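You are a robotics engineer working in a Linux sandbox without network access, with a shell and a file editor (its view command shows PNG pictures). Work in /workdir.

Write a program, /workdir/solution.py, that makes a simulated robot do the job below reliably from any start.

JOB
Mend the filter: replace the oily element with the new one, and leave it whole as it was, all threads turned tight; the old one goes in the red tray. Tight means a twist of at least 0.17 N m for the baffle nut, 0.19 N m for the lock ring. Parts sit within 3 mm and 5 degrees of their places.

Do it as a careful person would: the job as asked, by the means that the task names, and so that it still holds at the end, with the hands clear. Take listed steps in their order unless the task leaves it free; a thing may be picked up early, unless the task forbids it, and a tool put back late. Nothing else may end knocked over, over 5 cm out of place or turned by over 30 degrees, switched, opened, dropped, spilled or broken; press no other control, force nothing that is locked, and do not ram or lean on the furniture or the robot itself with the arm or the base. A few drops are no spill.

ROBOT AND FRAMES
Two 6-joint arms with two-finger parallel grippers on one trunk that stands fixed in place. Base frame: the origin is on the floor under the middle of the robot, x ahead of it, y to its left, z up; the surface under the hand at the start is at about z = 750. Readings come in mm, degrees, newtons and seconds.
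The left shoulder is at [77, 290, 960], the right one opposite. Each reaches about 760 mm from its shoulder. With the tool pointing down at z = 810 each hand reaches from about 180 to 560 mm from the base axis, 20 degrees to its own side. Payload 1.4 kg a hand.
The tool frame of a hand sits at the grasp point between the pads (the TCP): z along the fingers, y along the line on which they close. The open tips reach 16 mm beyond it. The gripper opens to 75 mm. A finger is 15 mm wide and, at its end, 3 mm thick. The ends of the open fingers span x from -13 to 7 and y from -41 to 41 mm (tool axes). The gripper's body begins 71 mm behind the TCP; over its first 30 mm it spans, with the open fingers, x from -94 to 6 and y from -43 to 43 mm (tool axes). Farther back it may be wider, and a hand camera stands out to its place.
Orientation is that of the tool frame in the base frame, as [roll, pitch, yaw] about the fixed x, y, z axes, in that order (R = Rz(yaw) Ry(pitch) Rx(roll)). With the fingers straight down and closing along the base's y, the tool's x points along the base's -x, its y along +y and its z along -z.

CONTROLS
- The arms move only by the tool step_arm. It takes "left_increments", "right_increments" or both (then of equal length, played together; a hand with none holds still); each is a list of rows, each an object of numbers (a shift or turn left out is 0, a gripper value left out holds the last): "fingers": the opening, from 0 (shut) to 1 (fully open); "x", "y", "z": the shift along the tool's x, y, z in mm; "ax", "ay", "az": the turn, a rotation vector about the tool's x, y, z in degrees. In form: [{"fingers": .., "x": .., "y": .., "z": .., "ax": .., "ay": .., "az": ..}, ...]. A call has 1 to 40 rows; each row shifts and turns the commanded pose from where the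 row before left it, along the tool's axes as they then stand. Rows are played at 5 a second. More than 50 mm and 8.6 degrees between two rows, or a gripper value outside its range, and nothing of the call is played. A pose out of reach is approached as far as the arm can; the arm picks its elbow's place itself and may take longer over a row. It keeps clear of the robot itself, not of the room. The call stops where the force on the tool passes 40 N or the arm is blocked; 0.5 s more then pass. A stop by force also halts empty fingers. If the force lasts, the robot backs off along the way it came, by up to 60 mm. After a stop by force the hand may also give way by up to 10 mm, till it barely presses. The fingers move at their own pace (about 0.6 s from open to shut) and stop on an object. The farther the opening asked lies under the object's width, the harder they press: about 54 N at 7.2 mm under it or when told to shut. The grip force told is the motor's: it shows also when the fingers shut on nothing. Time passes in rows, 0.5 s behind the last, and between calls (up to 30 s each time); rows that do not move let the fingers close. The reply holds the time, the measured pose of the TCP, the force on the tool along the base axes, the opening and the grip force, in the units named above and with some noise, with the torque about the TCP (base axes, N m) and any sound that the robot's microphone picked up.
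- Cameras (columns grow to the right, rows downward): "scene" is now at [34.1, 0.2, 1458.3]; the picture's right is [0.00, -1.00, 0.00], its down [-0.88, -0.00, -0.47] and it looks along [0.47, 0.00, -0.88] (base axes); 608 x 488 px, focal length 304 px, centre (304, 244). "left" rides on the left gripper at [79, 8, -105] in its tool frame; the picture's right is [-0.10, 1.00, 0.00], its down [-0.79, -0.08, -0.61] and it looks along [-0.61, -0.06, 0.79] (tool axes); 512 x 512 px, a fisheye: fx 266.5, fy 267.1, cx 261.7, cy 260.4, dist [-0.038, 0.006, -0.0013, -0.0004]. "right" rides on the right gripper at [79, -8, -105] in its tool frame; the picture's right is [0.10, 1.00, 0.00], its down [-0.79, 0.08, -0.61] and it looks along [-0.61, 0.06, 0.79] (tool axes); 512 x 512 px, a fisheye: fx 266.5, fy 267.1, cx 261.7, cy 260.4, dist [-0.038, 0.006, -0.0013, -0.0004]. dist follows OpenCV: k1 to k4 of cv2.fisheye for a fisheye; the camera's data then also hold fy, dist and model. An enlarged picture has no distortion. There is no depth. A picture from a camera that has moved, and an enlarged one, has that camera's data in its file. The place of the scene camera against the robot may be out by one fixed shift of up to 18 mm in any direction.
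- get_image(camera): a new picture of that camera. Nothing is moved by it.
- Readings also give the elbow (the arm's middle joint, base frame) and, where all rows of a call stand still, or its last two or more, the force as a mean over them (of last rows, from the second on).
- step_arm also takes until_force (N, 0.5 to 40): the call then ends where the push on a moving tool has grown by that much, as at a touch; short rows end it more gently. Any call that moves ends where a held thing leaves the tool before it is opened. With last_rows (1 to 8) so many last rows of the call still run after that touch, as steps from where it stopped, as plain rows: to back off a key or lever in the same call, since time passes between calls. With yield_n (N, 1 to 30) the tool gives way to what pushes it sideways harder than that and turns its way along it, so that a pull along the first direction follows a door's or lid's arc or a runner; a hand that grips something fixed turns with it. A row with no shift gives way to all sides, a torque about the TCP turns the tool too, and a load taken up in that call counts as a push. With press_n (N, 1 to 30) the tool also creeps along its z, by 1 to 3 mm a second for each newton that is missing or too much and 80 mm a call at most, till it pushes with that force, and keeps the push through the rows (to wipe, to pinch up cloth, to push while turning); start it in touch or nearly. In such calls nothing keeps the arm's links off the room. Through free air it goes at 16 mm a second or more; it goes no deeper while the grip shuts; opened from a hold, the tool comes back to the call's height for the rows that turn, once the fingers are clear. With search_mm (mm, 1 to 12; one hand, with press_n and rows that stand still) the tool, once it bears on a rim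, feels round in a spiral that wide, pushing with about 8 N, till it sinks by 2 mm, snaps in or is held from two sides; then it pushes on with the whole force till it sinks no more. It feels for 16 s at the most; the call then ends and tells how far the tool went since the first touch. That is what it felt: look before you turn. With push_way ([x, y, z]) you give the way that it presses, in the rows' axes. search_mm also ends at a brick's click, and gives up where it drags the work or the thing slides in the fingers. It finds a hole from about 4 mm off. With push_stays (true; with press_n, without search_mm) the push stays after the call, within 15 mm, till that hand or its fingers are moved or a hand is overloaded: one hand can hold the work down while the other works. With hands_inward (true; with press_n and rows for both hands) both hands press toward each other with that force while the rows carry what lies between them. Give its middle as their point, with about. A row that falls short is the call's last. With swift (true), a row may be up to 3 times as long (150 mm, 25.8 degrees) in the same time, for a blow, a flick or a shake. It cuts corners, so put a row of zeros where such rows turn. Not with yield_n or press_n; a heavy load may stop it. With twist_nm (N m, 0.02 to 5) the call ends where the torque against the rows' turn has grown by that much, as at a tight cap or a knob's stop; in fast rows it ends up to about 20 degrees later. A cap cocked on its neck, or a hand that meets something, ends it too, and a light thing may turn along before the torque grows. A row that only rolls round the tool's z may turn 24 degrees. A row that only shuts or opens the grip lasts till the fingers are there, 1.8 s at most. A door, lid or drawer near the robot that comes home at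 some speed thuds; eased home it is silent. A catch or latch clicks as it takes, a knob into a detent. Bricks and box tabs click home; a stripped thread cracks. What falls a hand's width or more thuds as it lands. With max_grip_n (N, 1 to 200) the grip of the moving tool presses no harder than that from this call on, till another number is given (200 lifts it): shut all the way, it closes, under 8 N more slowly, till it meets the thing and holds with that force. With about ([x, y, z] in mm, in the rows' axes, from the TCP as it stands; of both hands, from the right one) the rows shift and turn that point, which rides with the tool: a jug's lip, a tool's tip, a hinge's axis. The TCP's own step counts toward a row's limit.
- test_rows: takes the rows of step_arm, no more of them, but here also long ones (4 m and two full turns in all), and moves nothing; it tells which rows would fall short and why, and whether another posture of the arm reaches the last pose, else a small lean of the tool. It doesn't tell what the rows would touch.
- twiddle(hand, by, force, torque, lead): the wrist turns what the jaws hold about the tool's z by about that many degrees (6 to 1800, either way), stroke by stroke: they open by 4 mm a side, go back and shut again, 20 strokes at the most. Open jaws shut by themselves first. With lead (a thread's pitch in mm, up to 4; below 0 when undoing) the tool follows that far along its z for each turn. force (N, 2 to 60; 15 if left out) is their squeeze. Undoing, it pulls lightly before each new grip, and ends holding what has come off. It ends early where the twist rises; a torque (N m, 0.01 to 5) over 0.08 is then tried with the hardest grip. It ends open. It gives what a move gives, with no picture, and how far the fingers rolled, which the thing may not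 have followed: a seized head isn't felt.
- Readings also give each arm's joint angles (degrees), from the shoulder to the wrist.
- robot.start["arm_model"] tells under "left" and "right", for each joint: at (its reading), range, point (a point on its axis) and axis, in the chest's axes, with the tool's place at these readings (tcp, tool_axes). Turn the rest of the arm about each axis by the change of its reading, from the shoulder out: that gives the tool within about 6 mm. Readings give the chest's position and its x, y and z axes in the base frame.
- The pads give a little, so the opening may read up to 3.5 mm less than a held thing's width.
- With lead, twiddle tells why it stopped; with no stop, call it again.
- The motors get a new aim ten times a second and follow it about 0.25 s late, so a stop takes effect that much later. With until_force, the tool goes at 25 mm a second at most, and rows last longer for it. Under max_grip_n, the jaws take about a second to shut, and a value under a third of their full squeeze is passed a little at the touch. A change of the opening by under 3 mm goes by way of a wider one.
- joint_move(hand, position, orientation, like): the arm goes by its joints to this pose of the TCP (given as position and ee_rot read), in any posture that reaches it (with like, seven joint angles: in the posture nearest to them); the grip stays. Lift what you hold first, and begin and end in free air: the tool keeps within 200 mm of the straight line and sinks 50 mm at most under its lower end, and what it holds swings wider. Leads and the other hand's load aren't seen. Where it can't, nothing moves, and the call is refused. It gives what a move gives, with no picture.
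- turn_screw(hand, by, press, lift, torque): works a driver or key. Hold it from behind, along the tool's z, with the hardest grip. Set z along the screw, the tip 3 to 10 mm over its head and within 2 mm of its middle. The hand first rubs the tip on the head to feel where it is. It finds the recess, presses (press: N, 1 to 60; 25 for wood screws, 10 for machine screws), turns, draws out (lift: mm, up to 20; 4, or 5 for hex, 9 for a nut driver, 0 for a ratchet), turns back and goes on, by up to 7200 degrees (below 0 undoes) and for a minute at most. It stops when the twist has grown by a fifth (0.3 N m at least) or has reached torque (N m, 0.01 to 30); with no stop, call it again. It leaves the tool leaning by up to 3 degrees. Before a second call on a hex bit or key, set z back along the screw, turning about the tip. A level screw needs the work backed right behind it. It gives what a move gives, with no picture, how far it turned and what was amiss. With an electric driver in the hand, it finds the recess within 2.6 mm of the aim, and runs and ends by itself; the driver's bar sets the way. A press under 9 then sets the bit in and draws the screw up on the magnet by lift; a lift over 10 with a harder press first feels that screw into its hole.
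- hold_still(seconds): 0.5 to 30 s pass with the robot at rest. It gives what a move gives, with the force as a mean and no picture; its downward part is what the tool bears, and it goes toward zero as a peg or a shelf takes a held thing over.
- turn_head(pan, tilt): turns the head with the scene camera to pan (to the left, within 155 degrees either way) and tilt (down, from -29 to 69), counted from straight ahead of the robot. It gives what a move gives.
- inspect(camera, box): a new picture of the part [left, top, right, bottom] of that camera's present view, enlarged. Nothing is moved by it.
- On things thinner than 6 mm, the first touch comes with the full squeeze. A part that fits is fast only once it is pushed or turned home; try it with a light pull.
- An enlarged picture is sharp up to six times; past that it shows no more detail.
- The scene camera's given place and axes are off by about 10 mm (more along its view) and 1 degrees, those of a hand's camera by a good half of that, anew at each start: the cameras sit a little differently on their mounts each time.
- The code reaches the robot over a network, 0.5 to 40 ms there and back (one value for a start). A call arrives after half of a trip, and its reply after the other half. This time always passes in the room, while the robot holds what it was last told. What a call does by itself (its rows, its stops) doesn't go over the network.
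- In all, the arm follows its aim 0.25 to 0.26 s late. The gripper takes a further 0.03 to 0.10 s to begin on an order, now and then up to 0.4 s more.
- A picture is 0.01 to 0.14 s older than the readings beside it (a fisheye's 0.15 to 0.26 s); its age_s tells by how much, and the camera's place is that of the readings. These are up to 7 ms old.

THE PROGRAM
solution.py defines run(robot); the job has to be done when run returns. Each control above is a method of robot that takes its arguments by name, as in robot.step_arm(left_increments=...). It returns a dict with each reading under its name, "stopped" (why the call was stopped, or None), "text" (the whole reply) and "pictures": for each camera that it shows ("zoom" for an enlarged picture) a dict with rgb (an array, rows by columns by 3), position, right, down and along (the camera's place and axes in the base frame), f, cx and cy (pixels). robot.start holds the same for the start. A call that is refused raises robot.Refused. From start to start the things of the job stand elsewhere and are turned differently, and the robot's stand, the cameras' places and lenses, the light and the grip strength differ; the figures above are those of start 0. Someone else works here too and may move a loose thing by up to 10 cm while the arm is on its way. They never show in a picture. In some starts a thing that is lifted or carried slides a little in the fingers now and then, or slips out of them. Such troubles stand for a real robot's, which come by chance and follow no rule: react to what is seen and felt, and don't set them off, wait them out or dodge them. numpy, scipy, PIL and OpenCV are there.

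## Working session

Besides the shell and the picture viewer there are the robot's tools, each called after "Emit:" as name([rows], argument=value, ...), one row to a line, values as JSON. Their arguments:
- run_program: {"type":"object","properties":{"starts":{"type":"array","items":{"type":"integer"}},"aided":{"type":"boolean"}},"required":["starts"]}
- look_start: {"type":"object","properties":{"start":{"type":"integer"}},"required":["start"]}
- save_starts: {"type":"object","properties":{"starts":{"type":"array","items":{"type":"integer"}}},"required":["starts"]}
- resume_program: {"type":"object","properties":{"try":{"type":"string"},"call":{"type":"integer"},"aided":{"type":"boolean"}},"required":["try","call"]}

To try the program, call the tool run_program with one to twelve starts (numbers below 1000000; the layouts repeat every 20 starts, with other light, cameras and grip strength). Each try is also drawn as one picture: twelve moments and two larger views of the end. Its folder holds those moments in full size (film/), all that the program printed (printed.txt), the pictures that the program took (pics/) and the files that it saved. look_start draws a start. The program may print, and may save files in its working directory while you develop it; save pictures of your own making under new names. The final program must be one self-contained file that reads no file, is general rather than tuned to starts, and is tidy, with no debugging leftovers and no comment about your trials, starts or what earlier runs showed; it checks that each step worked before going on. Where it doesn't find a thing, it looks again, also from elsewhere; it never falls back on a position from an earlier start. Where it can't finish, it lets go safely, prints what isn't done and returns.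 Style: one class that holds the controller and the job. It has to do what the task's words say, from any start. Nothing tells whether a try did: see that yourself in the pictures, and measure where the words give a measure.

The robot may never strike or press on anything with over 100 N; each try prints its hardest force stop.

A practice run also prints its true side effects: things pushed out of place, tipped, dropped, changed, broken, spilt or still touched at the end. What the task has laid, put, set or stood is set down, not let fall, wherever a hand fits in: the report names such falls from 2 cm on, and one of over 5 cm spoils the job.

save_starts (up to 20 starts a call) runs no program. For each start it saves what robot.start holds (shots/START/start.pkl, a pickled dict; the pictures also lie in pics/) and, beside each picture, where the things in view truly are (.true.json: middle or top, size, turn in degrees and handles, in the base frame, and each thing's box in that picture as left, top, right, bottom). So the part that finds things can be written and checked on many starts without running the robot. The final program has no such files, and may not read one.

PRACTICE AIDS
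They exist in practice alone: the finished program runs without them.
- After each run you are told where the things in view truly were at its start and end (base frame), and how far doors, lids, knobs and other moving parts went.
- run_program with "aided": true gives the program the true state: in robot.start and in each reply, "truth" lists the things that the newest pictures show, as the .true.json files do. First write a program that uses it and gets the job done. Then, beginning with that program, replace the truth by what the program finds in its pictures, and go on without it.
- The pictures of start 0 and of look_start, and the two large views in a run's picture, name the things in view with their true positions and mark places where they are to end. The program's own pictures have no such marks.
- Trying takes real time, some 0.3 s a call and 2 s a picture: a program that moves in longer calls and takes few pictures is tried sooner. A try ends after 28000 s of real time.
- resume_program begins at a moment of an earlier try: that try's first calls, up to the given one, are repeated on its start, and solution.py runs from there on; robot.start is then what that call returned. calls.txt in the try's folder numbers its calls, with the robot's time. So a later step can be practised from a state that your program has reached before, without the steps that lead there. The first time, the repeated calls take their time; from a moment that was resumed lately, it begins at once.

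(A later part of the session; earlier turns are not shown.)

```bash
cd /workdir && ls && wc -l vis.py ctl.py see.py job.py dev2.py mk2.py && cat mk2.py && cat vis.py
```

```text
an1.py
an10.py
an11.py
an12.py
an13.py
an14.py
an15.py
an16.py
an17.py
an18.py
an19.py
an2.py
an20.py
an21.py
an22.py
an23.py
an24.py
an25.py
an26.py
an27.py
an28.py
an29.py
an3.py
an30.py
an31.py
an32.py
an33.py
an34.py
an35.py
an36.py
an37.py
an38.py
an39.py
an4.py
an40.py
an41.py
an42.py
an43.py
an44.py
an45.py
an5.py
an6.py
an7.py
an8.py
an9.py
bak
ctl.py
ctl_old.py
d.pkl
dev.py
dev2.py
dev4.py
e0.py
e1.py
e10.py
e11.py
e2.py
e3.py
e4.py
e5.py
e6.py
e7.py
e8.py
e9.py
ed.py
fing.pkl
fit0.py
job.py
lib0.py
mk.py
mk2.py
mk3.py
mod0.py
mont.py
nt.sh
o1.txt
o2.txt
off.py
off2.py
p1.py
p10.py
p11.py
p2.py
p3.py
p4.py
p5.py
p6.py
p7.py
p8.py
p9.py
pics
runs
see.py
shots
solution.py
stands.pkl
start0
summ.py
t1.py
t2.py
trays.pkl
v
vis.py
vis_old.py
x1.py
  373 vis.py
  449 ctl.py
  265 see.py
  422 job.py
   61 dev2.py
    7 mk2.py
 1577 total
"python3 mk2.py [run_dir call [nsteps]] -> solution.py with dev logging (notes.txt, states.pkl, log.pkl)"
import sys,base64,pickle,zlib
s=''.join(open(f).read() for f in ['vis.py','ctl.py','see.py','job.py','dev2.py'])
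if len(sys.argv)>2:
    n=int(sys.argv[2]);w,b=pickle.load(open(sys.argv[1]+'/states.pkl','rb'))[n]
    s+='\nSTATE=(%d,%r,%r,%d)\n'%(n,w,base64.b64encode(b),int(sys.argv[3]) if len(sys.argv)>3 else 99)
compile(s,'solution.py','exec');open('solution.py','w').write(s)
from collections import namedtuple
from contextlib import suppress
from itertools import islice, takewhile
from types import SimpleNamespace

import cv2
import numpy as np
from scipy.optimize import least_squares
from scipy.spatial.transform import Rotation

UP = np.array([0.0, 0.0, 1.0])
BOARD_Z = 759.0


# ---------------------------------------------------------------- geometry
def rot(vector):
    """Rotation matrix of a rotation vector in degrees."""
    return cv2.Rodrigues(np.radians(np.asarray(vector, float)))[0]


def rotvec(matrix):
    return np.degrees(Rotation.from_matrix(matrix[:3, :3]).as_rotvec())


def frame(shift=(0, 0, 0), turn=(0, 0, 0)):
    result = np.eye(4)
    result[:3, :3] = rot(turn) if np.ndim(turn) == 1 else turn
    result[:3, 3] = shift
    return result


def inv(pose):
    return frame(-pose[:3, 3] @ pose[:3, :3], pose[:3, :3].T)


def carry(pose, points):
    return np.asarray(points, float) @ pose[:3, :3].T + pose[:3, 3]


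def unit(vectors):
    return vectors / (np.linalg.norm(vectors, axis=-1, keepdims=True) + 1e-12)


def dot(a, b):
    return (a * b).sum(-1)


# ------------------------------------------------------------------ solids
Solid = namedtuple('Solid', 'colour low high outer inner corners sides fillet place sharp')


def tube(colour, low, high, outer, inner=0.0, fillet=0.3, place=np.eye(4), sharp=1.0):
    """A cylinder about z, hollow if inner is given. sharp tells how much its edges count in a fit."""
    return Solid(np.array(colour, float), low, high, outer, inner, None, None, fillet, place, sharp)


def block(colour, low, high, foot, top=None, fillet=0.3, place=np.eye(4), sharp=1.0):
    """A convex block between two outlines, each given anticlockwise."""
    corners = np.array([[(x, y, z) for x, y in outline] for outline, z in ((foot, low), (foot if top is None else top, high))])
    sides = unit(np.cross(np.roll(corners[0], -1, 0) - corners[0], corners[1] - corners[0]))
    return Solid(np.array(colour, float), low, high, 0, 0, corners, sides, fillet, place, sharp)


def oblong(left, right, front, back):
    return [(right, front), (right, back), (left, back), (left, front)]


def box(colour, low, high, half_x, half_y, **more):
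    return block(colour, low, high, oblong(-half_x, half_x, -half_y, half_y), **more)


def placed(pose, solids):
    return [solid._replace(place=pose @ solid.place) for solid in solids]


def distance_to(solid, points):
    """About how far the nearest of some points lies outside a solid."""
    points = carry(inv(solid.place), points)
    if solid.corners is None:
        beside = np.hypot(points[:, 0], points[:, 1]) - solid.outer
    else:
        beside = (points @ solid.sides.T - dot(solid.sides, solid.corners[0])).max(1)
    return np.max([beside, points[:, 2] - solid.high, solid.low - points[:, 2]], 0).min()


def lattice(solid):
    """Points all through a four-sided block, or round the ends of a cylinder."""
    if solid.corners is None:
        angles = np.radians(np.arange(0, 360, 30))
        points = [(solid.outer * np.cos(a), solid.outer * np.sin(a), z) for a in angles for z in (solid.low, solid.high)]
    else:
        levels = np.linspace(solid.corners[0], solid.corners[1], 4)
        points = np.linspace(np.linspace(levels[:, 0], levels[:, 1], 6), np.linspace(levels[:, 3], levels[:, 2], 6), 6)
    return carry(solid.place, np.reshape(points, (-1, 3)))


def hit(solid, eye, rays):
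    """Distance and surface normal at which each ray meets a solid, in the solid's own frame."""
    normals, reach = np.array([UP, -UP]), np.array([solid.high, -solid.low])
    if solid.corners is not None:
        normals, reach = np.vstack([normals, solid.sides]), np.r_[reach, dot(solid.sides, solid.corners[0])]
    slope = rays @ normals.T + 1e-12
    cross = (reach - normals @ eye) / slope
    entry = np.where(slope < 0, cross, -np.inf)
    near, far = entry.max(1), np.where(slope > 0, cross, np.inf).min(1)
    normal = normals[entry.argmax(1)]
    if solid.corners is None:
        square = dot(rays[:, :2], rays[:, :2]) + 1e-12
        middle = -(rays[:, :2] @ eye[:2]) / square
        for radius, sign in ((solid.outer, 1), (solid.inner, -1)):
            half = middle ** 2 - (eye[:2] @ eye[:2] - radius ** 2) / square
            root = np.sqrt(np.maximum(half, 0))
            if sign > 0:
                wall, far = middle - root, np.where(half > 0, np.minimum(far, middle + root), -np.inf)
                on_wall = wall > near
            else:
                wall, on_wall = middle + root, abs(near - middle) < root
            near = np.where(on_wall, wall, near)
            radial = sign * unit((eye + near[:, None] * rays) * [1, 1, 0])
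            normal = np.where(on_wall[:, None], radial, normal)
    return np.where((near < far) & (near > 0), near, np.inf), normal


def cast(solids, rays, up):
    """What the camera sees along each ray: distance, solid number, normal and shaded colour."""
    shape = rays.shape[:-1]
    distance, number = np.full(shape, np.inf), np.full(shape, -1)
    normal, colour = np.zeros(rays.shape), np.full(rays.shape, 100.0)
    for index, solid in enumerate(solids):
        turn = solid.place[:3, :3]
        far, face = hit(solid, -solid.place[:3, 3] @ turn, rays.reshape(-1, 3) @ turn)
        far, face = far.reshape(shape), face.reshape(rays.shape)
        nearer = far < distance
        distance[nearer], number[nearer] = far[nearer], index
        normal[nearer], colour[nearer] = face[nearer] @ turn.T, solid.colour
    return distance, number, normal, colour * (0.6 + 0.4 * np.clip(normal @ up, 0, 1))[..., None]


def edges(solid, spacing):
    """Points along a solid's edges in the camera frame: sharp, as they show with the fillet, and tangents."""
    eye = -solid.place[:3, 3] @ solid.place[:3, :3]
    runs = []

    def line(start, end, first, second):
        length = np.linalg.norm(end - start)
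        margin = min(0.3, (1 + 1.5 * solid.fillet) / length)
        points = start + np.linspace(margin, 1 - margin, max(2, int(length / spacing)))[:, None] * (end - start)
        runs.append(np.broadcast_arrays(points, unit(end - start), first, second))

    if solid.corners is None:
        for radius, sign in ((solid.outer, 1), (solid.inner, -1)):
            if radius > 0:
                angles = np.linspace(0, 2 * np.pi, max(12, int(2 * np.pi * radius / spacing)), endpoint=False)
                radial = np.stack([np.cos(angles), np.sin(angles), 0 * angles], 1)
                for height, cap in ((solid.high, UP), (solid.low, -UP)):
                    runs.append(np.broadcast_arrays(radius * radial + height * UP, np.cross(UP, radial), sign * radial, cap))
        away = np.hypot(eye[0], eye[1])
        for sign in (1, -1) if away > solid.outer else ():
            angle = np.arctan2(eye[1], eye[0]) + sign * np.arccos(solid.outer / away)
            radial = np.array([np.cos(angle), np.sin(angle), 0])
            line(solid.outer * radial + solid.low * UP, solid.outer * radial + solid.high * UP, radial, 0 * UP)
    else:
        foot, top = solid.corners
        for i, side in enumerate(solid.sides):
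            line(top[i], top[(i + 1) % len(top)], side, UP)
            line(foot[i], foot[(i + 1) % len(top)], side, -UP)
            line(foot[i], top[i], solid.sides[i - 1], side)
    points, tangents, first, second = (np.vstack(column) for column in zip(*runs))
    sight, outward = eye - points, unit(first + second)
    grazing = unit(np.cross(tangents, sight))
    grazing *= np.sign(dot(grazing, outward))[:, None]
    crease = (dot(first, sight) > 0) & (dot(second, sight) > 0)
    centre = -outward / dot(outward, first)[:, None]
    fillet = np.where(second[:, [2]] < 0, min(solid.fillet, 0.5), solid.fillet)
    shown = points + fillet * (centre + np.where(crease[:, None], outward, grazing))
    return carry(solid.place, points), carry(solid.place, shown), tangents @ solid.place[:3, :3].T


# ---------------------------------------------------------------- pictures
TONES = np.array([[0.3, 0.4, 0.3], [-1.2, 0.0, 1.2], [-0.6, 1.2, -0.6]])
Marks = namedtuple('Marks', 'points pixels normals filters contrast weights index')


def pixels_of(picture, points):
    return picture['f'] * points[..., :2] / points[..., 2:] + [picture['cx'], picture['cy']]


def rays_of(picture, pixels):
    flat = (np.asarray(pixels, float) - [picture['cx'], picture['cy']]) / picture['f']
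    return unit(np.concatenate([flat, np.ones_like(flat[..., :1])], -1))


def marks_of(picture, solids, others, up, spacing):
    """The edge points of some solids that the picture should show, with the change of colour across each."""
    parts = [edges(solid, spacing if solid.sharp else 1e4) for solid in solids]
    sharp, shown, tangents = (np.concatenate(column) for column in zip(*parts))
    owner = np.concatenate([np.full(len(part[0]), i) for i, part in enumerate(parts)])
    weights = np.array([solid.sharp for solid in solids])[owner]
    pixels = pixels_of(picture, sharp)
    height, width = picture['rgb'].shape[:2]
    keep = (weights > 0) & (sharp[:, 2] > 5) & np.all((pixels > 3) & (pixels < [width - 4, height - 4]), 1)
    index = np.flatnonzero(keep)
    sharp, shown, tangents, owner, pixels, weights = (a[keep] for a in (sharp, shown, tangents, owner, pixels, weights))
    along = unit(pixels_of(picture, sharp + 0.01 * tangents) - pixels)
    normals = np.stack([along[:, 1], -along[:, 0]], 1)
    rays = rays_of(picture, pixels + np.array([-3.0, -0.05, 0.05, 3.0])[:, None, None] * normals)
    distance, number, face, colour = cast(solids + others, rays, up)
    beside = np.linalg.norm(np.cross(np.minimum(distance, 1e4)[..., None] * rays - sharp, up), axis=-1)
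    shadow = np.where((number != owner) & (face @ up > 0.7), np.minimum(0.55 + beside / 20, 1), 1)
    tones = np.log(colour * shadow[..., None] + 12) @ TONES.T
    change = (tones[2] + tones[3] - tones[0] - tones[1]) / 2
    contrast = np.linalg.norm(change, axis=1)
    keep = (abs(distance[1:3].min(0) - np.linalg.norm(sharp, axis=1)) < 3) & (contrast > 0.15)
    keep &= np.linalg.norm(tones[2] - tones[1], axis=1) > 0.1
    for near, far in ((1, 0), (2, 3)):
        weights = weights * np.where((number[near] == number[far]) & (dot(face[near], face[far]) > 0.5), 1, 0.25)
    weights = weights * np.where(number[1] == number[2], 0.3, 1) * np.minimum(contrast / 0.4, 1)
    return Marks(*(a[keep] for a in (shown, pixels_of(picture, shown), normals, unit(change) @ TONES, contrast, weights, index)))


def responses(picture, marks, reach):
    """Strength of the expected change of colour along each mark's normal."""
    steps = np.arange(-reach - 5, reach + 5.01, 0.5)
    spots = marks.pixels[:, None] + steps[:, None] * marks.normals[:, None]
    along = marks.normals[:, None, ::-1] * [1, -1]
    image = picture['rgb'].astype(np.float32)
    profile = sum(cv2.remap(image, (spots + side * along).astype(np.float32), None, cv2.INTER_CUBIC,
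                            borderMode=cv2.BORDER_REPLICATE) for side in (-2, -1, 0, 1, 2)) / 5
    profile = (profile + 12) / (profile.mean(1, keepdims=True) + 12)
    signal = dot(profile, marks.filters[:, None])
    taps = np.arange(-5, 5.01, 0.5)
    narrow, wide = (taps * np.exp(-0.5 * (taps / width) ** 2) for width in (1.0, 2.2))
    kernel = narrow / (narrow @ taps) - 0.9 * wide / (wide @ taps)
    return steps[10:-10], np.lib.stride_tricks.sliding_window_view(signal, 21, axis=1) @ (1.5 * kernel / kernel[10:].sum())


def find_edges(picture, marks, reach):
    """Offset of the picture's edge from each mark, and how clearly it shows (0 to 1)."""
    steps, strength = responses(picture, marks, reach)
    inner = strength[:, 1:-1]
    peaks = (inner >= strength[:, :-2]) & (inner > strength[:, 2:])
    rated = np.where(peaks, inner * (1 - 0.4 * (steps[1:-1] / reach) ** 2), 0)
    best, rows = rated.argmax(1), np.arange(len(rated))
    before, at, after = (strength[rows, best + k] for k in range(3))
    offsets = steps[best + 1] + 0.25 * np.clip((after - before) / (2 * at - before - after + 1e-9), -1, 1)
    return offsets, np.clip((rated[rows, best] - 0.03) / np.minimum(0.3 * marks.contrast, 0.15), 0, 1)


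def best_shift(picture, marks, reach, step):
    """The shift of all marks, within reach pixels, at which the picture fits them best, and its score."""
    key = ('slopes', step)
    if key not in picture:
        image = np.log(cv2.GaussianBlur(picture['rgb'].astype(np.float32), (0, 0), 0.6 * step) + 12)
        picture[key] = [cv2.Sobel(image, cv2.CV_32F, dx, 1 - dx) * (0.19 * step) for dx in (1, 0)]
    steps = np.arange(-(reach // step), reach // step + 1) * step
    shifts = np.stack(np.meshgrid(steps, steps), -1).reshape(-1, 2)
    spots = (marks.pixels[:, None] + shifts).astype(np.float32)
    strength = sum((cv2.remap(slope, spots, None, cv2.INTER_LINEAR) @ (marks.filters * marks.normals[:, [i]]).astype(np.float32)[..., None])[..., 0]
                   for i, slope in enumerate(picture[key]))
    scores = marks.weights @ np.clip(strength / np.minimum(0.5 * marks.contrast, 0.3)[:, None], -0.3, 1) / marks.weights.sum()
    return shifts[scores.argmax()], scores.max()


def camera_pose(picture):
    left, _, right = np.linalg.svd(np.stack([picture['right'], picture['down'], picture['along']], 1))
    return frame(picture['position'], left @ right)


def agreement(marks, residuals, clarity):
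    """The share of a model's edges that the picture bears out."""
    return float(marks.weights @ (clarity / (1 + (residuals / 1.5) ** 4)) / (marks.weights.sum() + 1e-9))


def refine(views, pose, spread, reaches=(10, 6, 4, 2.5, 2.5), anchor=None):
    """Fits a body's pose to the edges in some pictures. Each view is (picture, solids, other solids in the room).

    spread is how far (mm, degrees, in the body's axes) the pose may be expected to lie from anchor.
    Returns the pose and its agreement with the pictures.
    """
    anchor, stiffness = pose if anchor is None else anchor, 1 / np.square(spread)
    quality = 0.0
    for reach in reaches:
        found = []
        for picture, solids, others in views:
            to_camera = inv(picture['pose'])
            marks = marks_in(picture, pose, solids, others, 5)
            if len(marks.points) >= 12:
                offsets, clarity = find_edges(picture, marks, reach)
                found.append((picture, to_camera, marks, carry(inv(to_camera @ pose), marks.points), offsets, clarity))
        if not found:
            return pose, 0.0
        for _ in range(4):
            drift = inv(anchor) @ pose
            matrix, gradient, scores = np.diag(stiffness), stiffness * np.r_[drift[:3, 3], rotvec(drift)], []
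            for picture, to_camera, marks, points, offsets, clarity in found:
                seen = carry(to_camera @ pose, points)
                residuals = dot(pixels_of(picture, seen) - marks.pixels, marks.normals) - offsets
                across = np.c_[marks.normals, -dot(marks.normals, seen[:, :2]) / seen[:, 2]] * picture['f'] / seen[:, 2:]
                across = across @ (to_camera @ pose)[:3, :3]
                jacobian = np.c_[across, np.radians(np.cross(points, across))]
                weights = 0.5 * clarity * marks.weights / (1 + (4 * residuals / reach) ** 2)
                matrix += jacobian.T @ (jacobian * weights[:, None])
                gradient += jacobian.T @ (weights * residuals)
                scores.append(agreement(marks, residuals, clarity))
            step = -np.linalg.solve(matrix, gradient)
            pose, quality = pose @ frame(step[:3], step[3:]), float(np.mean(scores))
    return pose, quality


def marks_in(picture, pose, solids, others, apart):
    """Marks of a body at a pose in the room, about so many pixels apart."""
    to_camera = inv(picture['pose'])
    solids = placed(to_camera @ pose, solids)
    spacing = apart * max(np.linalg.norm(solids[0].place[:3, 3]), 60) / picture['f']
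    return marks_of(picture, solids, placed(to_camera, others), to_camera[:3, 2], spacing)


def search(view, guesses, reach, level=True):
    """Slides each guessed pose by up to reach mm, on its level or else across the view. Returns (score, pose), best first."""
    picture, solids, others = view
    axes, results = picture['pose'][:3, :3], []
    for guess in guesses:
        marks = marks_in(picture, guess, solids, others, 7)
        if len(marks.points) >= 12:
            middle = marks.points.mean(0)
            span = int(reach * picture['f'] / middle[2]) + 2
            shift, score = best_shift(picture, marks, span, int(np.clip(span / 14, 2, 4)))
            before, after = axes @ middle, axes @ rays_of(picture, pixels_of(picture, middle) + shift)
            after *= before[2] / after[2] if level else np.linalg.norm(before)
            results.append((score * min(1, len(marks.points) / 20), frame(after - before) @ guess))
    return sorted(results, key=lambda result: -result[0])


def match(view, guesses, reach, spread, level=True, tries=3):
    """The pose near some guesses that fits a picture best, and its agreement."""
    fits = [refine([view], pose, spread) for _, pose in search(view, guesses, reach, level)[:tries]]
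    return max(fits, key=lambda fit: fit[1], default=(guesses[0], 0.0))


def in_sight(view, point):
    """Whether none of the other solids stands between a picture's camera and a point."""
    picture, _, others = view
    to_camera = inv(picture['pose'])
    point = carry(to_camera, point)
    return cast(placed(to_camera, others), unit(point)[None], to_camera[:3, 2])[0][0] > np.linalg.norm(point)


def cover_red(view, pose):
    """Slides a red body on its level till it covers the picture's largest red patch. Returns its pose and how well the two overlap."""
    picture, solids, others = view
    rgb, to_camera, overlap = picture['rgb'][::6, ::6].astype(float), inv(picture['pose']), 0.0
    _, patches = cv2.connectedComponents((rgb[..., 0] > 1.7 * rgb[..., 1:].max(-1) + 5).astype(np.uint8))
    red = patches == np.bincount(patches[patches > 0], minlength=2)[1:].argmax() + 1
    rays = rays_of(picture, 6 * np.dstack(np.indices(red.shape)[::-1]))
    spots = rays @ to_camera[:3, :3]
    spots *= (pose[2, 3] - picture['pose'][2, 3]) / spots[..., 2:]
    for _ in range(5):
        colour = cast(placed(to_camera @ pose, solids) + placed(to_camera, others), rays, to_camera[:3, 2])[3]
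        drawn = colour[..., 0] > 2 * colour[..., 1]
        if min(red.sum(), drawn.sum()) > 50:
            pose, overlap = frame(spots[red].mean(0) - spots[drawn].mean(0)) @ pose, (red & drawn).sum() / (red | drawn).sum()
    return pose, overlap


def scan(view, low, high, attitudes, count=4, outline=None):
    """The likeliest poses, well apart, of a body that stands somewhere between two corners, and near an outline if given."""
    cells = [(x, y) for x in np.arange(low[0] + 35, high[0] + 35, 70.0) for y in np.arange(low[1] + 35, high[1] + 35, 70.0)]
    cells = [cell for cell in cells if outline is None or cv2.pointPolygonTest(outline, cell, True) > -60]
    found = []
    for _, pose in search(view, [frame((*cell, BOARD_Z)) @ attitude for cell in cells for attitude in attitudes], 42):
        if len(found) < count and all(np.linalg.norm(pose[:3, 3] - other[:3, 3]) > 25 for other in found):
            found.append(pose)
    return found
```

```bash
cd /workdir && cat ctl.py
```

```text
# ------------------------------------------------------- the things of the job
BOARD, STEEL, ALLOY, BRASS, CYAN = (100, 118, 130), (72, 73, 73), (130, 136, 140), (170, 130, 35), (50, 150, 215)
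BLACK, ORANGE, CLEAR, FINGER = (48, 48, 50), (215, 115, 50), (190, 205, 205), (60, 60, 58)
RUBBER, STUD, RED = (62, 62, 64), (150, 150, 145), (175, 50, 50)
WHITE, BROWN, BLUE = (235, 235, 225), (92, 70, 44), (65, 95, 170)
GROUND = box(BOARD, -9, 0, 3000, 3000, sharp=0)
FLOOR = placed(frame(BOARD_Z * UP), [GROUND])
STUD_TOP, THREAD_LENGTH, TRAY_FLOOR = 106.7, 6.0, 4.0
HEXAGON = [(10 * np.sin(a), -10 * np.cos(a)) for a in np.radians(range(0, 360, 60))]
HEAD = [box(STEEL, 0, 10, 80, 60, fillet=1.7, sharp=0.6), box(ALLOY, 10, 39.6, 27.6, 27.6, fillet=2, sharp=0.6),
        tube(ALLOY, 39.6, 53.6, 26), tube(RUBBER, 53.6, 59.9, 17.7, fillet=1),
        tube(RUBBER, 59.9, 66.5, 8.2, fillet=0.8, sharp=0.5), tube(STUD, 66.5, STUD_TOP, 2.95, fillet=1, sharp=0.3)]
for port in (frame((0, 0, 24.9), (0, 90, 0)), frame((0, 0, 24.9), (0, -90, 0))):
    HEAD += [block(BRASS, 27.6, 40, HEXAGON, place=port, fillet=0.6, sharp=0.5),
             tube(CYAN, 40, 47.9, 6.5, place=port, fillet=0.6, sharp=1.5)]
TRAY = [box(RED, 0, TRAY_FLOOR, 51, 38.5, sharp=0)]
for wall in (1, -1):
    TRAY += [box(RED, 0, 25, 45, 1.8, place=frame((0, 40.5 * wall, 0)), fillet=1.5),
             box(RED, 0, 25, 1.8, 32.5, place=frame((53 * wall, 0, 0)), fillet=1.5)]
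    TRAY += [tube(RED, 0, 25, 10, 7, place=frame((45 * wall, 32.5 * end, 0)), sharp=0) for end in (1, -1)]

# Heights count from a part's foot, levels from the foot of the filter head. hold: height of the fingertips in a grasp;
# width: the opening then; seat: its level in the filter; gate: the level at which it first has to fit closely;
# light, firm: the squeezes (N) with which a threaded part is spun, and broken loose or pulled tight.
PARTS = {
    'head': dict(solids=HEAD, radius=85, height=STUD_TOP),
    'tray': dict(solids=TRAY, radius=68, height=25),
    'lock ring': dict(solids=[tube(BLACK, 0, 20, 29.5, 23.6, fillet=0.8, sharp=0.5)],
                      radius=29.5, height=20, hold=4, width=59, seat=44, pitch=2, light=15, firm=35),
    'bowl': dict(solids=[tube(ORANGE, 3, 47, 23.55, 21.5, fillet=0.1, sharp=1.5), tube(CLEAR, 0, 56.6, 20.9, sharp=0.3)],
                 radius=29.5, height=57, hold=49.5, width=41, seat=54, gate=94),
    'baffle nut': dict(solids=[tube(BLACK, 0, 4, 7), tube(RUBBER, 4, 11.85, 12.1, 3.75)],
                       radius=12.3, height=12, hold=2, width=24, seat=94, gate=STUD_TOP, pitch=1, light=22, firm=60),
    'baffle': dict(solids=[tube(BLUE, 0, 8, 16.9, 3.65, fillet=0.5)], radius=17, height=8, hold=1.5, width=32.5, seat=86, gate=STUD_TOP),
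    'oily element': dict(solids=[tube(BROWN, 0, 26, 13.9, 9.4)], radius=14, height=26, hold=12, width=27, seat=60, gate=66.5),
    'new element': dict(solids=[tube(WHITE, 0, 26, 13.9, 9.4)], radius=14, height=26, hold=12, width=27, seat=60, gate=66.5),
}
CARRYING_SQUEEZE = 25
TIGHT = 0.42  # N m as read at the wrist, which includes some 0.06 N m of the joints' friction
WORK_AREA = np.array([(130, -320), (740, 460)])
STANDING_SPREAD = (10, 10, 4, 0.5, 0.5, 6)
CELL = 2.0
MAP = np.stack(np.meshgrid(np.arange(100, 800, CELL), np.arange(-400, 520, CELL), [BOARD_Z], indexing='ij'), -1)[:, :, 0]


# ------------------------------------------------------------------ the arms
JOINTS = [0, 1, 3, 4, 5, 6]
FRICTION_LAG = np.array([0.22, 0.55, 0.42, 0.3, 0.28, 0.3])
GEAR_PLAY = np.array([0.2, 0, 0, 0, 0, 0])
ROCKING = np.array([0.35, 0.7, 0.6, -0.35, 0.35, 0.35])
JOINT_PACE = np.array([4.0, 4, 4, 6, 6, 6])
REST = np.array([-25.0, -2, 97, 80, 90, 0])
BODY_FRONT, BODY_TOP = 180, 875  # the plate that bears the arms lies within this x and z
SPARE = 26  # mm by which the fingers open wider than a thing
LEANS = (12, 20, 0, 27, 33, -14)
PROBES = (0, 2, -2, 3.5, -3.5)  # mm along the camera's view, in which a held part's place is least sure
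SWINGS = (0, 25, -25, 50, -50, 75, -75, 100, -100)
# Stands from which the filter is sighted: swing of the heading, lean, distance back along the heading, and height.
VIEWPOINTS = ((0, 5, 40, 190), (0, 12, 0, 155), (70, 5, 0, 155), (20, 22, 70, 150), (-70, 5, 0, 155), (-25, 5, 50, 155))
HAND = [box(BLACK, -130, -71, 50, 43, place=frame((-44, 0, 0))), box(BLACK, -130, -82, 23, 33, place=frame((79, 0, 0)))]


def fingers(gap):
    """Both fingers in the tool frame."""
    solids = []
    for side in (1, -1):
        tip, knuckle, root = (oblong(back, front, *sorted((side * (gap / 2 + inner), side * (gap / 2 + outer))))
                              for back, front, inner, outer in ((-7.5, 5.4, 0, 2.97), (-28.9, 5.5, 0.42, 7.7), (-79.6, 6.3, 5.26, 27.5)))
        solids += [block(FINGER, -11.3, 16, knuckle, tip, fillet=0.5), block(FINGER, -60, -11.3, root, knuckle, fillet=0.5)]
    return solids


def hand_pose(point, heading, lean):
    """The tool pointing down at a point, its camera looking along a heading; lean tips the fingers that way."""
    return frame(point, rot((0, 0, heading)) @ rot((0, 180 - lean, 0)))


def grasp_pose(point, heading, lean):
    """The tool with its pads on either side of an upright axis and its lowest tip at the height of a point on it."""
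    pose = hand_pose((0, 0, 0), heading, lean)
    shift = carry(pose, (-1, 0, 11))
    shift[2] = carry(pose, [(5.4, 0, 16), (-7.5, 0, 16)])[:, 2].min()
    return frame(point - shift) @ pose


def raised(pose, height):
    return frame(height * UP) @ pose


def between(start, end, share):
    return frame(start[:3, 3] + share * (end[:3, 3] - start[:3, 3]), start[:3, :3] @ rot(share * rotvec(inv(start) @ end)))


def upright(pose):
    return frame(pose[:3, 3], rotvec(pose) * UP)


def is_hidden(camera, point):
    """Whether the plate that bears the arms may hide a point from a camera."""
    eye = camera[:3, 3]
    return eye[0] < BODY_FRONT - 10 and np.interp(BODY_FRONT - 10, (eye[0], point[0]), (eye[2], point[2])) < BODY_TOP


def row_to(start, end):
    """The row that takes the tool from one pose to another."""
    step = inv(start) @ end
    return dict(zip(('x', 'y', 'z', 'ax', 'ay', 'az'), np.r_[step[:3, 3], rotvec(step)].round(1).tolist()))


def tilt_of(pose):
    return np.degrees(np.arccos(min(1.0, pose[2, 2])))


def forward(arm, angles):
    """Tool pose at some joint angles, and its change (mm, degrees) for a degree of each joint."""
    pose, axes, points = arm.chest, [], []
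    for point, axis, change in zip(arm.points, arm.axes, angles - arm.zero):
        axes.append(pose[:3, :3] @ axis)
        points.append(carry(pose, point))
        turn = rot(axis * change)
        pose = pose @ frame(point - turn @ point, turn)
    pose = pose @ arm.tool
    return pose, np.vstack([np.radians(np.cross(axes, pose[:3, 3] - np.array(points))).T, np.transpose(axes)])


def true_pose(arm, angles):
    return arm.base @ forward(arm, angles + arm.offsets)[0]


def bearing(arm, point):
    """The heading from an arm's shoulder to a point."""
    away = point[:2] - carry(arm.base @ arm.chest, arm.points[0])[:2]
    return np.degrees(np.arctan2(away[1], away[0]))


def solve(arm, pose, angles=None, margin=1.0):
    """Joint readings, near the given ones, that truly put the tool at a pose; None if it is out of reach."""
    goal = inv(arm.base) @ pose
    if angles is None:
        angles = np.array([bearing(arm, pose[:3, 3]) * arm.axes[0, 2], 30, 90, 55, 90, 0])
    for _ in range(20):
        now, jacobian = forward(arm, angles + arm.offsets)
        error = np.r_[goal[:3, 3] - now[:3, 3], rotvec(goal @ inv(now))]
        if abs(error).max() < 0.01:
            inside = np.all((angles > arm.limits[:, 0] + margin) & (angles < arm.limits[:, 1] - margin))
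            return angles if inside and angles[2] > 10 + 2 * margin else None
        step = np.linalg.solve(jacobian.T @ jacobian + 1e-4 * np.eye(6), jacobian.T @ error)
        angles = angles + step * min(1, 25 / abs(step).max())
    return None


def sharpened(arm, pose, angles):
    """Joint readings, improved by the tool's reading, which has finer steps."""
    now, jacobian = forward(arm, angles)
    error = np.r_[pose[:3, 3] - now[:3, 3], rotvec(pose @ inv(now))]
    weights = np.repeat([1 / 0.1, 1 / 0.05], 3) ** 2
    return angles + np.linalg.solve(jacobian.T @ (jacobian * weights[:, None]) + np.eye(6) / 0.07 ** 2, jacobian.T @ (weights * error))


class FilterJob:
    """Replaces the filter's element. A step that cannot be done raises RuntimeError."""

    def __init__(self, robot):
        self.robot, self.reading = robot, robot.start
        self.arms = {side: self.make_arm(side) for side in ('left', 'right')}
        self.things = {name: SimpleNamespace(name=name, on=None, pose=None, fallen=False, **part) for name, part in PARTS.items()}
        self.head, self.tray, self.ring, self.bowl, self.nut, self.baffle, self.old, self.new = self.things.values()
        for thing in (self.ring, self.bowl, self.nut, self.baffle, self.old):
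            thing.on, thing.pose = 'head', frame(thing.seat * UP)
        self.room = self.board = self.worker = self.active = None

    def make_arm(self, side):
        model, lens = self.reading['arm_model'][side], self.reading['pictures'][side]
        arm = SimpleNamespace(
            side=side, lens={key: lens[key] for key in ('f', 'fy', 'cx', 'cy', 'dist')}, chest=frame(self.reading['chest position']),
            zero=np.array(model['at'])[JOINTS], limits=np.array(model['range'])[JOINTS],
            points=np.array(model['point'])[JOINTS], axes=unit(np.array(model['axis'])[JOINTS]),
            tool=frame(model['tcp'], Rotation.from_matrix(np.transpose(model['tool_axes'])).as_matrix()),
            base=np.eye(4), offsets=np.zeros(6), play=np.zeros(6), calibrated=False, lean=LEANS[0],
            angles=np.array(self.reading[side + '_joint angles'])[JOINTS])
        arm.aim, arm.command = arm.angles, self.read_pose(arm)
        arm.mount = inv(self.read_pose(arm)) @ camera_pose(lens)
        return arm

    # ------------------------------------------------------------- readings
    def call(self, name, **arguments):
        try:
            reply = getattr(self.robot, name)(**arguments)
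        except self.robot.Refused as refusal:
            raise RuntimeError(f'the robot refused {name} ({refusal})') from refusal
        if 'left_position' in reply:
            self.reading = reply
            for arm in self.arms.values():
                angles = sharpened(arm, self.read_pose(arm), np.array(reply[arm.side + '_joint angles'])[JOINTS])
                arm.play = np.clip(arm.play + angles - arm.angles, -GEAR_PLAY, GEAR_PLAY)
                arm.angles = angles
        return reply

    def read_pose(self, arm):
        turn = Rotation.from_euler('xyz', self.reading[arm.side + '_ee_rot'], degrees=True).as_matrix()
        return frame(self.reading[arm.side + '_position'], turn)

    def tool(self, arm):
        return true_pose(arm, arm.angles - arm.play)

    def gap(self, arm):
        return self.reading[arm.side + '_finger_gap']

    def twist(self, arm):
        """The clockwise twist that the hand puts on what it holds."""
        return self.reading[arm.side + '_wrist_torque'][2]

    # ------------------------------------------------------ where things are
    def where(self, thing):
        """A thing's pose in the room. It is kept in the frame of the hand or the thing that bears it."""
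        if thing.on is None:
            return thing.pose
        return (self.tool(self.arms[thing.on]) if thing.on in self.arms else self.where(self.things[thing.on])) @ thing.pose

    def is_at(self, thing, pose):
        """Notes a thing's pose in the room."""
        thing.pose = np.eye(4)
        thing.pose = inv(self.where(thing)) @ pose

    def under(self, thing, point):
        """The filter head or the tray, if its plate or floor lies under a thing at a point; else None."""
        for other in (self.head, self.tray):
            if other is not thing and other.pose is not None:
                if distance_to(placed(other.pose, other.solids)[0], [(*point[:2], other.pose[2, 3] + 2)]) < 0:
                    return other
        return None

    def borne_by(self, name):
        return [thing for thing in self.things.values() if thing.on == name]

    def body(self, thing, without=None):
        """The solids of a thing and of all that it bears, in its own frame."""
        borne = [placed(other.pose, self.body(other, without)) for other in self.borne_by(thing.name) if other is not without]
        return sum(borne, thing.solids)

    def standing(self, without=None):
        """The solids of all that is not in a hand."""
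        loose = [thing for thing in self.borne_by(None) if thing.pose is not None and thing is not without]
        return sum((placed(thing.pose, self.body(thing, without)) for thing in loose), [])

    def load(self, arm, without=None):
        """The solids of what a hand holds, in the tool frame."""
        return sum((placed(thing.pose, self.body(thing)) for thing in self.borne_by(arm.side) if thing is not without), [])

    def view(self, picture, thing, arm=None):
        """What a fit needs: the picture, the thing's solids, and those of all else that may show."""
        solids, others = self.body(thing), self.standing(thing)
        if thing.on is None:
            solids = solids + [GROUND]
        else:
            others = others + FLOOR
        if arm:
            others = others + placed(self.tool(arm), fingers(self.gap(arm)) + self.load(arm, thing))
        return picture, solids, others

    # --------------------------------------------------------------- motion
    def step(self, arm, rows, **options):
        """Plays some rows. Tells why the hand fell short, if it did."""
        reply = self.call('step_arm', **{arm.side + '_increments': rows}, **options)
        reason = reply['stopped'] or ('out of reach' if 'out of reach' in reply['text'] else None)
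        if reason:
            self.take_over(arm)
        return reason

    def play(self, arm, aims):
        """Plays one row for each set of joint aims, and more where they lie far apart."""
        rows = []
        for aim in aims:
            start, end = arm.command, forward(arm, aim)[0]
            count = int(max(np.linalg.norm(end[:3, 3] - start[:3, 3]) / 48, np.linalg.norm(rotvec(inv(start) @ end)) / 8.3)) + 1
            for i in range(count):
                rows.append(row_to(arm.command, between(start, end, (i + 1) / count)))
                arm.command = arm.command @ frame(*np.reshape(list(rows[-1].values()), (2, 3)))
        arm.aim = aims[-1]
        for first in range(0, len(rows), 40):
            reason = self.step(arm, rows[first:first + 40])
            if reason:
                raise RuntimeError(f'the {arm.side} hand fell short ({reason})')
        for thing in self.borne_by(arm.side):
            if self.gap(arm) < thing.width - 6:
                raise RuntimeError(f'the {thing.name} has slipped from the fingers')

    def take_over(self, arm):
        """After a stop the commanded pose is not known exactly: sets it to the present reading."""
        arm.aim, arm.command = arm.angles, self.read_pose(arm)
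        with suppress(RuntimeError):
            self.call('joint_move', hand=arm.side, position=self.reading[arm.side + '_position'],
                      orientation=self.reading[arm.side + '_ee_rot'], like=self.reading[arm.side + '_joint angles'])

    def drive(self, arm, path):
        """Takes the links through some joint angles. Each joint's aim is put ahead by its friction and play."""
        links, aims, lag = arm.angles - arm.play, [], FRICTION_LAG + GEAR_PLAY
        lead = np.clip(arm.aim - links, -lag, lag)
        for ahead in path:
            way = np.where(abs(ahead - links) > 0.04, np.sign(ahead - links), 0)
            lead, links = np.where(way, way * lag, lead), np.where(way, ahead, links)
            aims.append(links + lead)
        self.play(arm, aims + aims[-1:])

    def follow(self, arm, poses):
        path = [arm.angles]
        for pose in poses:
            path.append(solve(arm, pose, path[-1]))
            if path[-1] is None:
                raise RuntimeError(f'the {arm.side} hand cannot reach {pose[:3, 3].round()}')
        self.drive(arm, path[1:])

    def move(self, arm, pose, pace):
        """A straight move at about pace mm a row."""
        start = self.tool(arm)
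        count = int(max(np.linalg.norm(pose[:3, 3] - start[:3, 3]) / pace, np.linalg.norm(rotvec(inv(start) @ pose)) / 6)) + 1
        self.follow(arm, [between(start, pose, (i + 1) / count) for i in range(count)])

    def lift(self, arm, rise):
        """Raises the hand straight up by as much of a rise as the arm allows."""
        pose = self.tool(arm)
        for height in np.arange(rise, 0, -4):
            if solve(arm, raised(pose, height), arm.angles, 1.5) is not None:
                return self.move(arm, raised(pose, height), 6)

    def settle(self, arm, pose):
        """Rocks the joints about a pose, less and less, so that they come to rest in the middle of their friction."""
        middle = solve(arm, pose, arm.angles)
        swings = [(-1) ** i * size * ROCKING for i, size in enumerate((1.7, 1.55, 1.4, 1.3, 1.2, 1.1, 1.0, 0.9, 0.8, 0.6, 0))]
        if middle is not None and self.admits(arm, [middle + swing for swing in swings], 2):
            self.play(arm, [middle + swing for swing in swings for _ in range(2)])
        else:
            self.move(arm, pose, 2)

    def open_to(self, arm, gap):
        for _ in range(3):
            if not self.step(arm, [{'fingers': float(min(gap / 75.8, 1))}]):
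                return

    def grip(self, arm, thing, squeeze):
        """Shuts the fingers and tells whether they have met the thing."""
        self.step(arm, [{'fingers': 0.0}], max_grip_n=squeeze)
        return abs(self.gap(arm) - thing.width) < 3

    # ------------------------------------------------------------- planning
    def clearance(self, solids, poses, without=None):
        """How near the hand, with some solids on it, comes to the things around at any of some poses."""
        outline = np.vstack([lattice(solid) for solid in HAND + solids])
        points = np.vstack([carry(pose, outline) for pose in poses])
        return min((distance_to(solid, points) for solid in self.standing(without)), default=99.0)

    def admits(self, arm, path, margin=0):
        """Whether the robot lets an arm take some joint angles in turn, with a margin (mm) toward its own body."""
        outline = np.vstack([lattice(solid) for solid in HAND])
        poses = [frame((-margin, 0, 0)) @ forward(arm, angles)[0] for angles in path[::-(len(path) // 40 + 1)][::-1]]
        if all(carry(pose, outline)[:, 0].min() > BODY_FRONT for pose in poses):
            return True
        text = self.call('test_rows', **{arm.side + '_increments': list(map(row_to, [arm.command] + poses, poses))})['text']
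        yet_to_leave = any(other is not arm and not self.is_resting(other) for other in self.arms.values())
        return 'short' not in text or ('other arm' in text and yet_to_leave)

    def reaches(self, arm, poses):
        path = [solve(arm, pose, margin=3) for pose in poses]
        return all(angles is not None for angles in path) and self.admits(arm, path, 6)

    def route(self, arm, goal):
        """Joint angles that lead to some others, as low as will clear all things."""
        ends = [arm.angles - arm.play, goal]
        poses = [true_pose(arm, angles) for angles in ends]
        solids = fingers(self.gap(arm)) + self.load(arm)
        needed = min(20, self.clearance(solids, poses) - 2)
        for level in np.arange(min(pose[2, 3] for pose in poses), BOARD_Z + 280, 20):
            corners = [self.above(arm, angles, level) for angles in ends]
            path = [ends[0]]
            for corner in corners + [goal]:
                count = int(np.ceil((abs(corner - path[-1]) / JOINT_PACE).max()))
                if count:
                    path += list(np.linspace(path[-1], corner, count + 1)[1:]) + [corner]
            if self.clearance(solids, [true_pose(arm, angles) for angles in path]) > needed and self.admits(arm, path):
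                return path
        raise RuntimeError(f'the {arm.side} hand has no clear way')

    def above(self, arm, angles, level):
        """Joint angles that lift the tool to a level, drawn in toward the shoulder as far as that takes."""
        pose = true_pose(arm, angles)
        inward = -rot((0, 0, bearing(arm, pose[:3, 3])))[:, 0]
        for drawn in range(0, 160, 15) if level > pose[2, 3] + 1 else ():
            lifted = solve(arm, frame(drawn * inward + (level - pose[2, 3]) * UP) @ pose, angles, 2)
            if lifted is not None:
                return lifted
        return angles

    def travel(self, arm, pose):
        goal = solve(arm, pose)
        if goal is None:
            raise RuntimeError(f'the {arm.side} hand cannot reach {pose[:3, 3].round()}')
        self.drive(arm, self.route(arm, goal))

    def rest(self, arm):
        """Swings an arm out to its own side, clear of the work and of the scene camera's view."""
        if not self.is_resting(arm):
            self.drive(arm, self.route(arm, REST))

    def is_resting(self, arm):
        return abs(arm.angles - REST).max() < 3

    def in_filter(self, point):
        return np.linalg.norm(point[:2] - self.head.pose[:2, 3]) < 10

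    def lift_for(self, thing, foot):
        """How far a thing that stands at a point is lifted to come free, and the open hand to be clear of it."""
        return BOARD_Z + STUD_TOP + 26 - foot[2] if self.in_filter(foot) else thing.height - thing.hold + 32

    def heading_for(self, arm, thing, foot, lean):
        """A heading at which a hand has room to grasp a thing that stands at a point, and to lift it; or None."""
        best, most = None, 4
        for swing in SWINGS:
            heading = bearing(arm, foot) + swing
            pose = grasp_pose(foot + thing.hold * UP, heading, lean)
            if most < 15 and self.reaches(arm, [raised(pose, self.lift_for(thing, foot)), pose]):
                room = self.clearance(fingers(thing.width + SPARE), [raised(pose, 4)], self.head if self.in_filter(foot) else thing)
                if room > most:
                    best, most = heading, room
        return best

    def stance(self, thing, feet):
        """The handiest arm and lean with which a thing can be held at each of some points; or None."""
        options = [(arm, lean) for arm in self.arms.values() for lean in LEANS]
        for arm, lean in sorted(options, key=lambda option: abs(option[1] - LEANS[0]) + 16 * (not option[0].calibrated)):
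            if all(self.heading_for(arm, thing, foot, lean) is not None for foot in feet):
                return arm, lean
        return None

    def free_spots(self, thing):
        """Places on bare board where a thing can be put by, the best first."""
        apart = np.min([np.linalg.norm(MAP - other.pose[:3, 3], axis=-1) - other.radius - thing.radius
                        for other in self.borne_by(None) if other is not thing and other.pose is not None], 0)
        room, shoulder = self.room - thing.radius, carry(self.worker.chest, self.worker.points[0])
        cost = np.linalg.norm(MAP - self.head.pose[:3, 3], axis=-1) - 4 * np.minimum(room, 25) - 3 * np.minimum(apart, 60)
        cost += np.maximum(abs(np.linalg.norm((MAP - shoulder)[..., :2], axis=-1) - 350), 80)
        cost += 2 * np.maximum(BODY_FRONT + 120 - MAP[..., 0], 0)
        cost[(room < 6) | (apart < 30)] = np.inf
        while np.isfinite(cost.min()):
            spot = MAP[np.unravel_index(cost.argmin(), cost.shape)]
            yield spot
            cost[np.linalg.norm(MAP - spot, axis=-1) < 35] = np.inf
```

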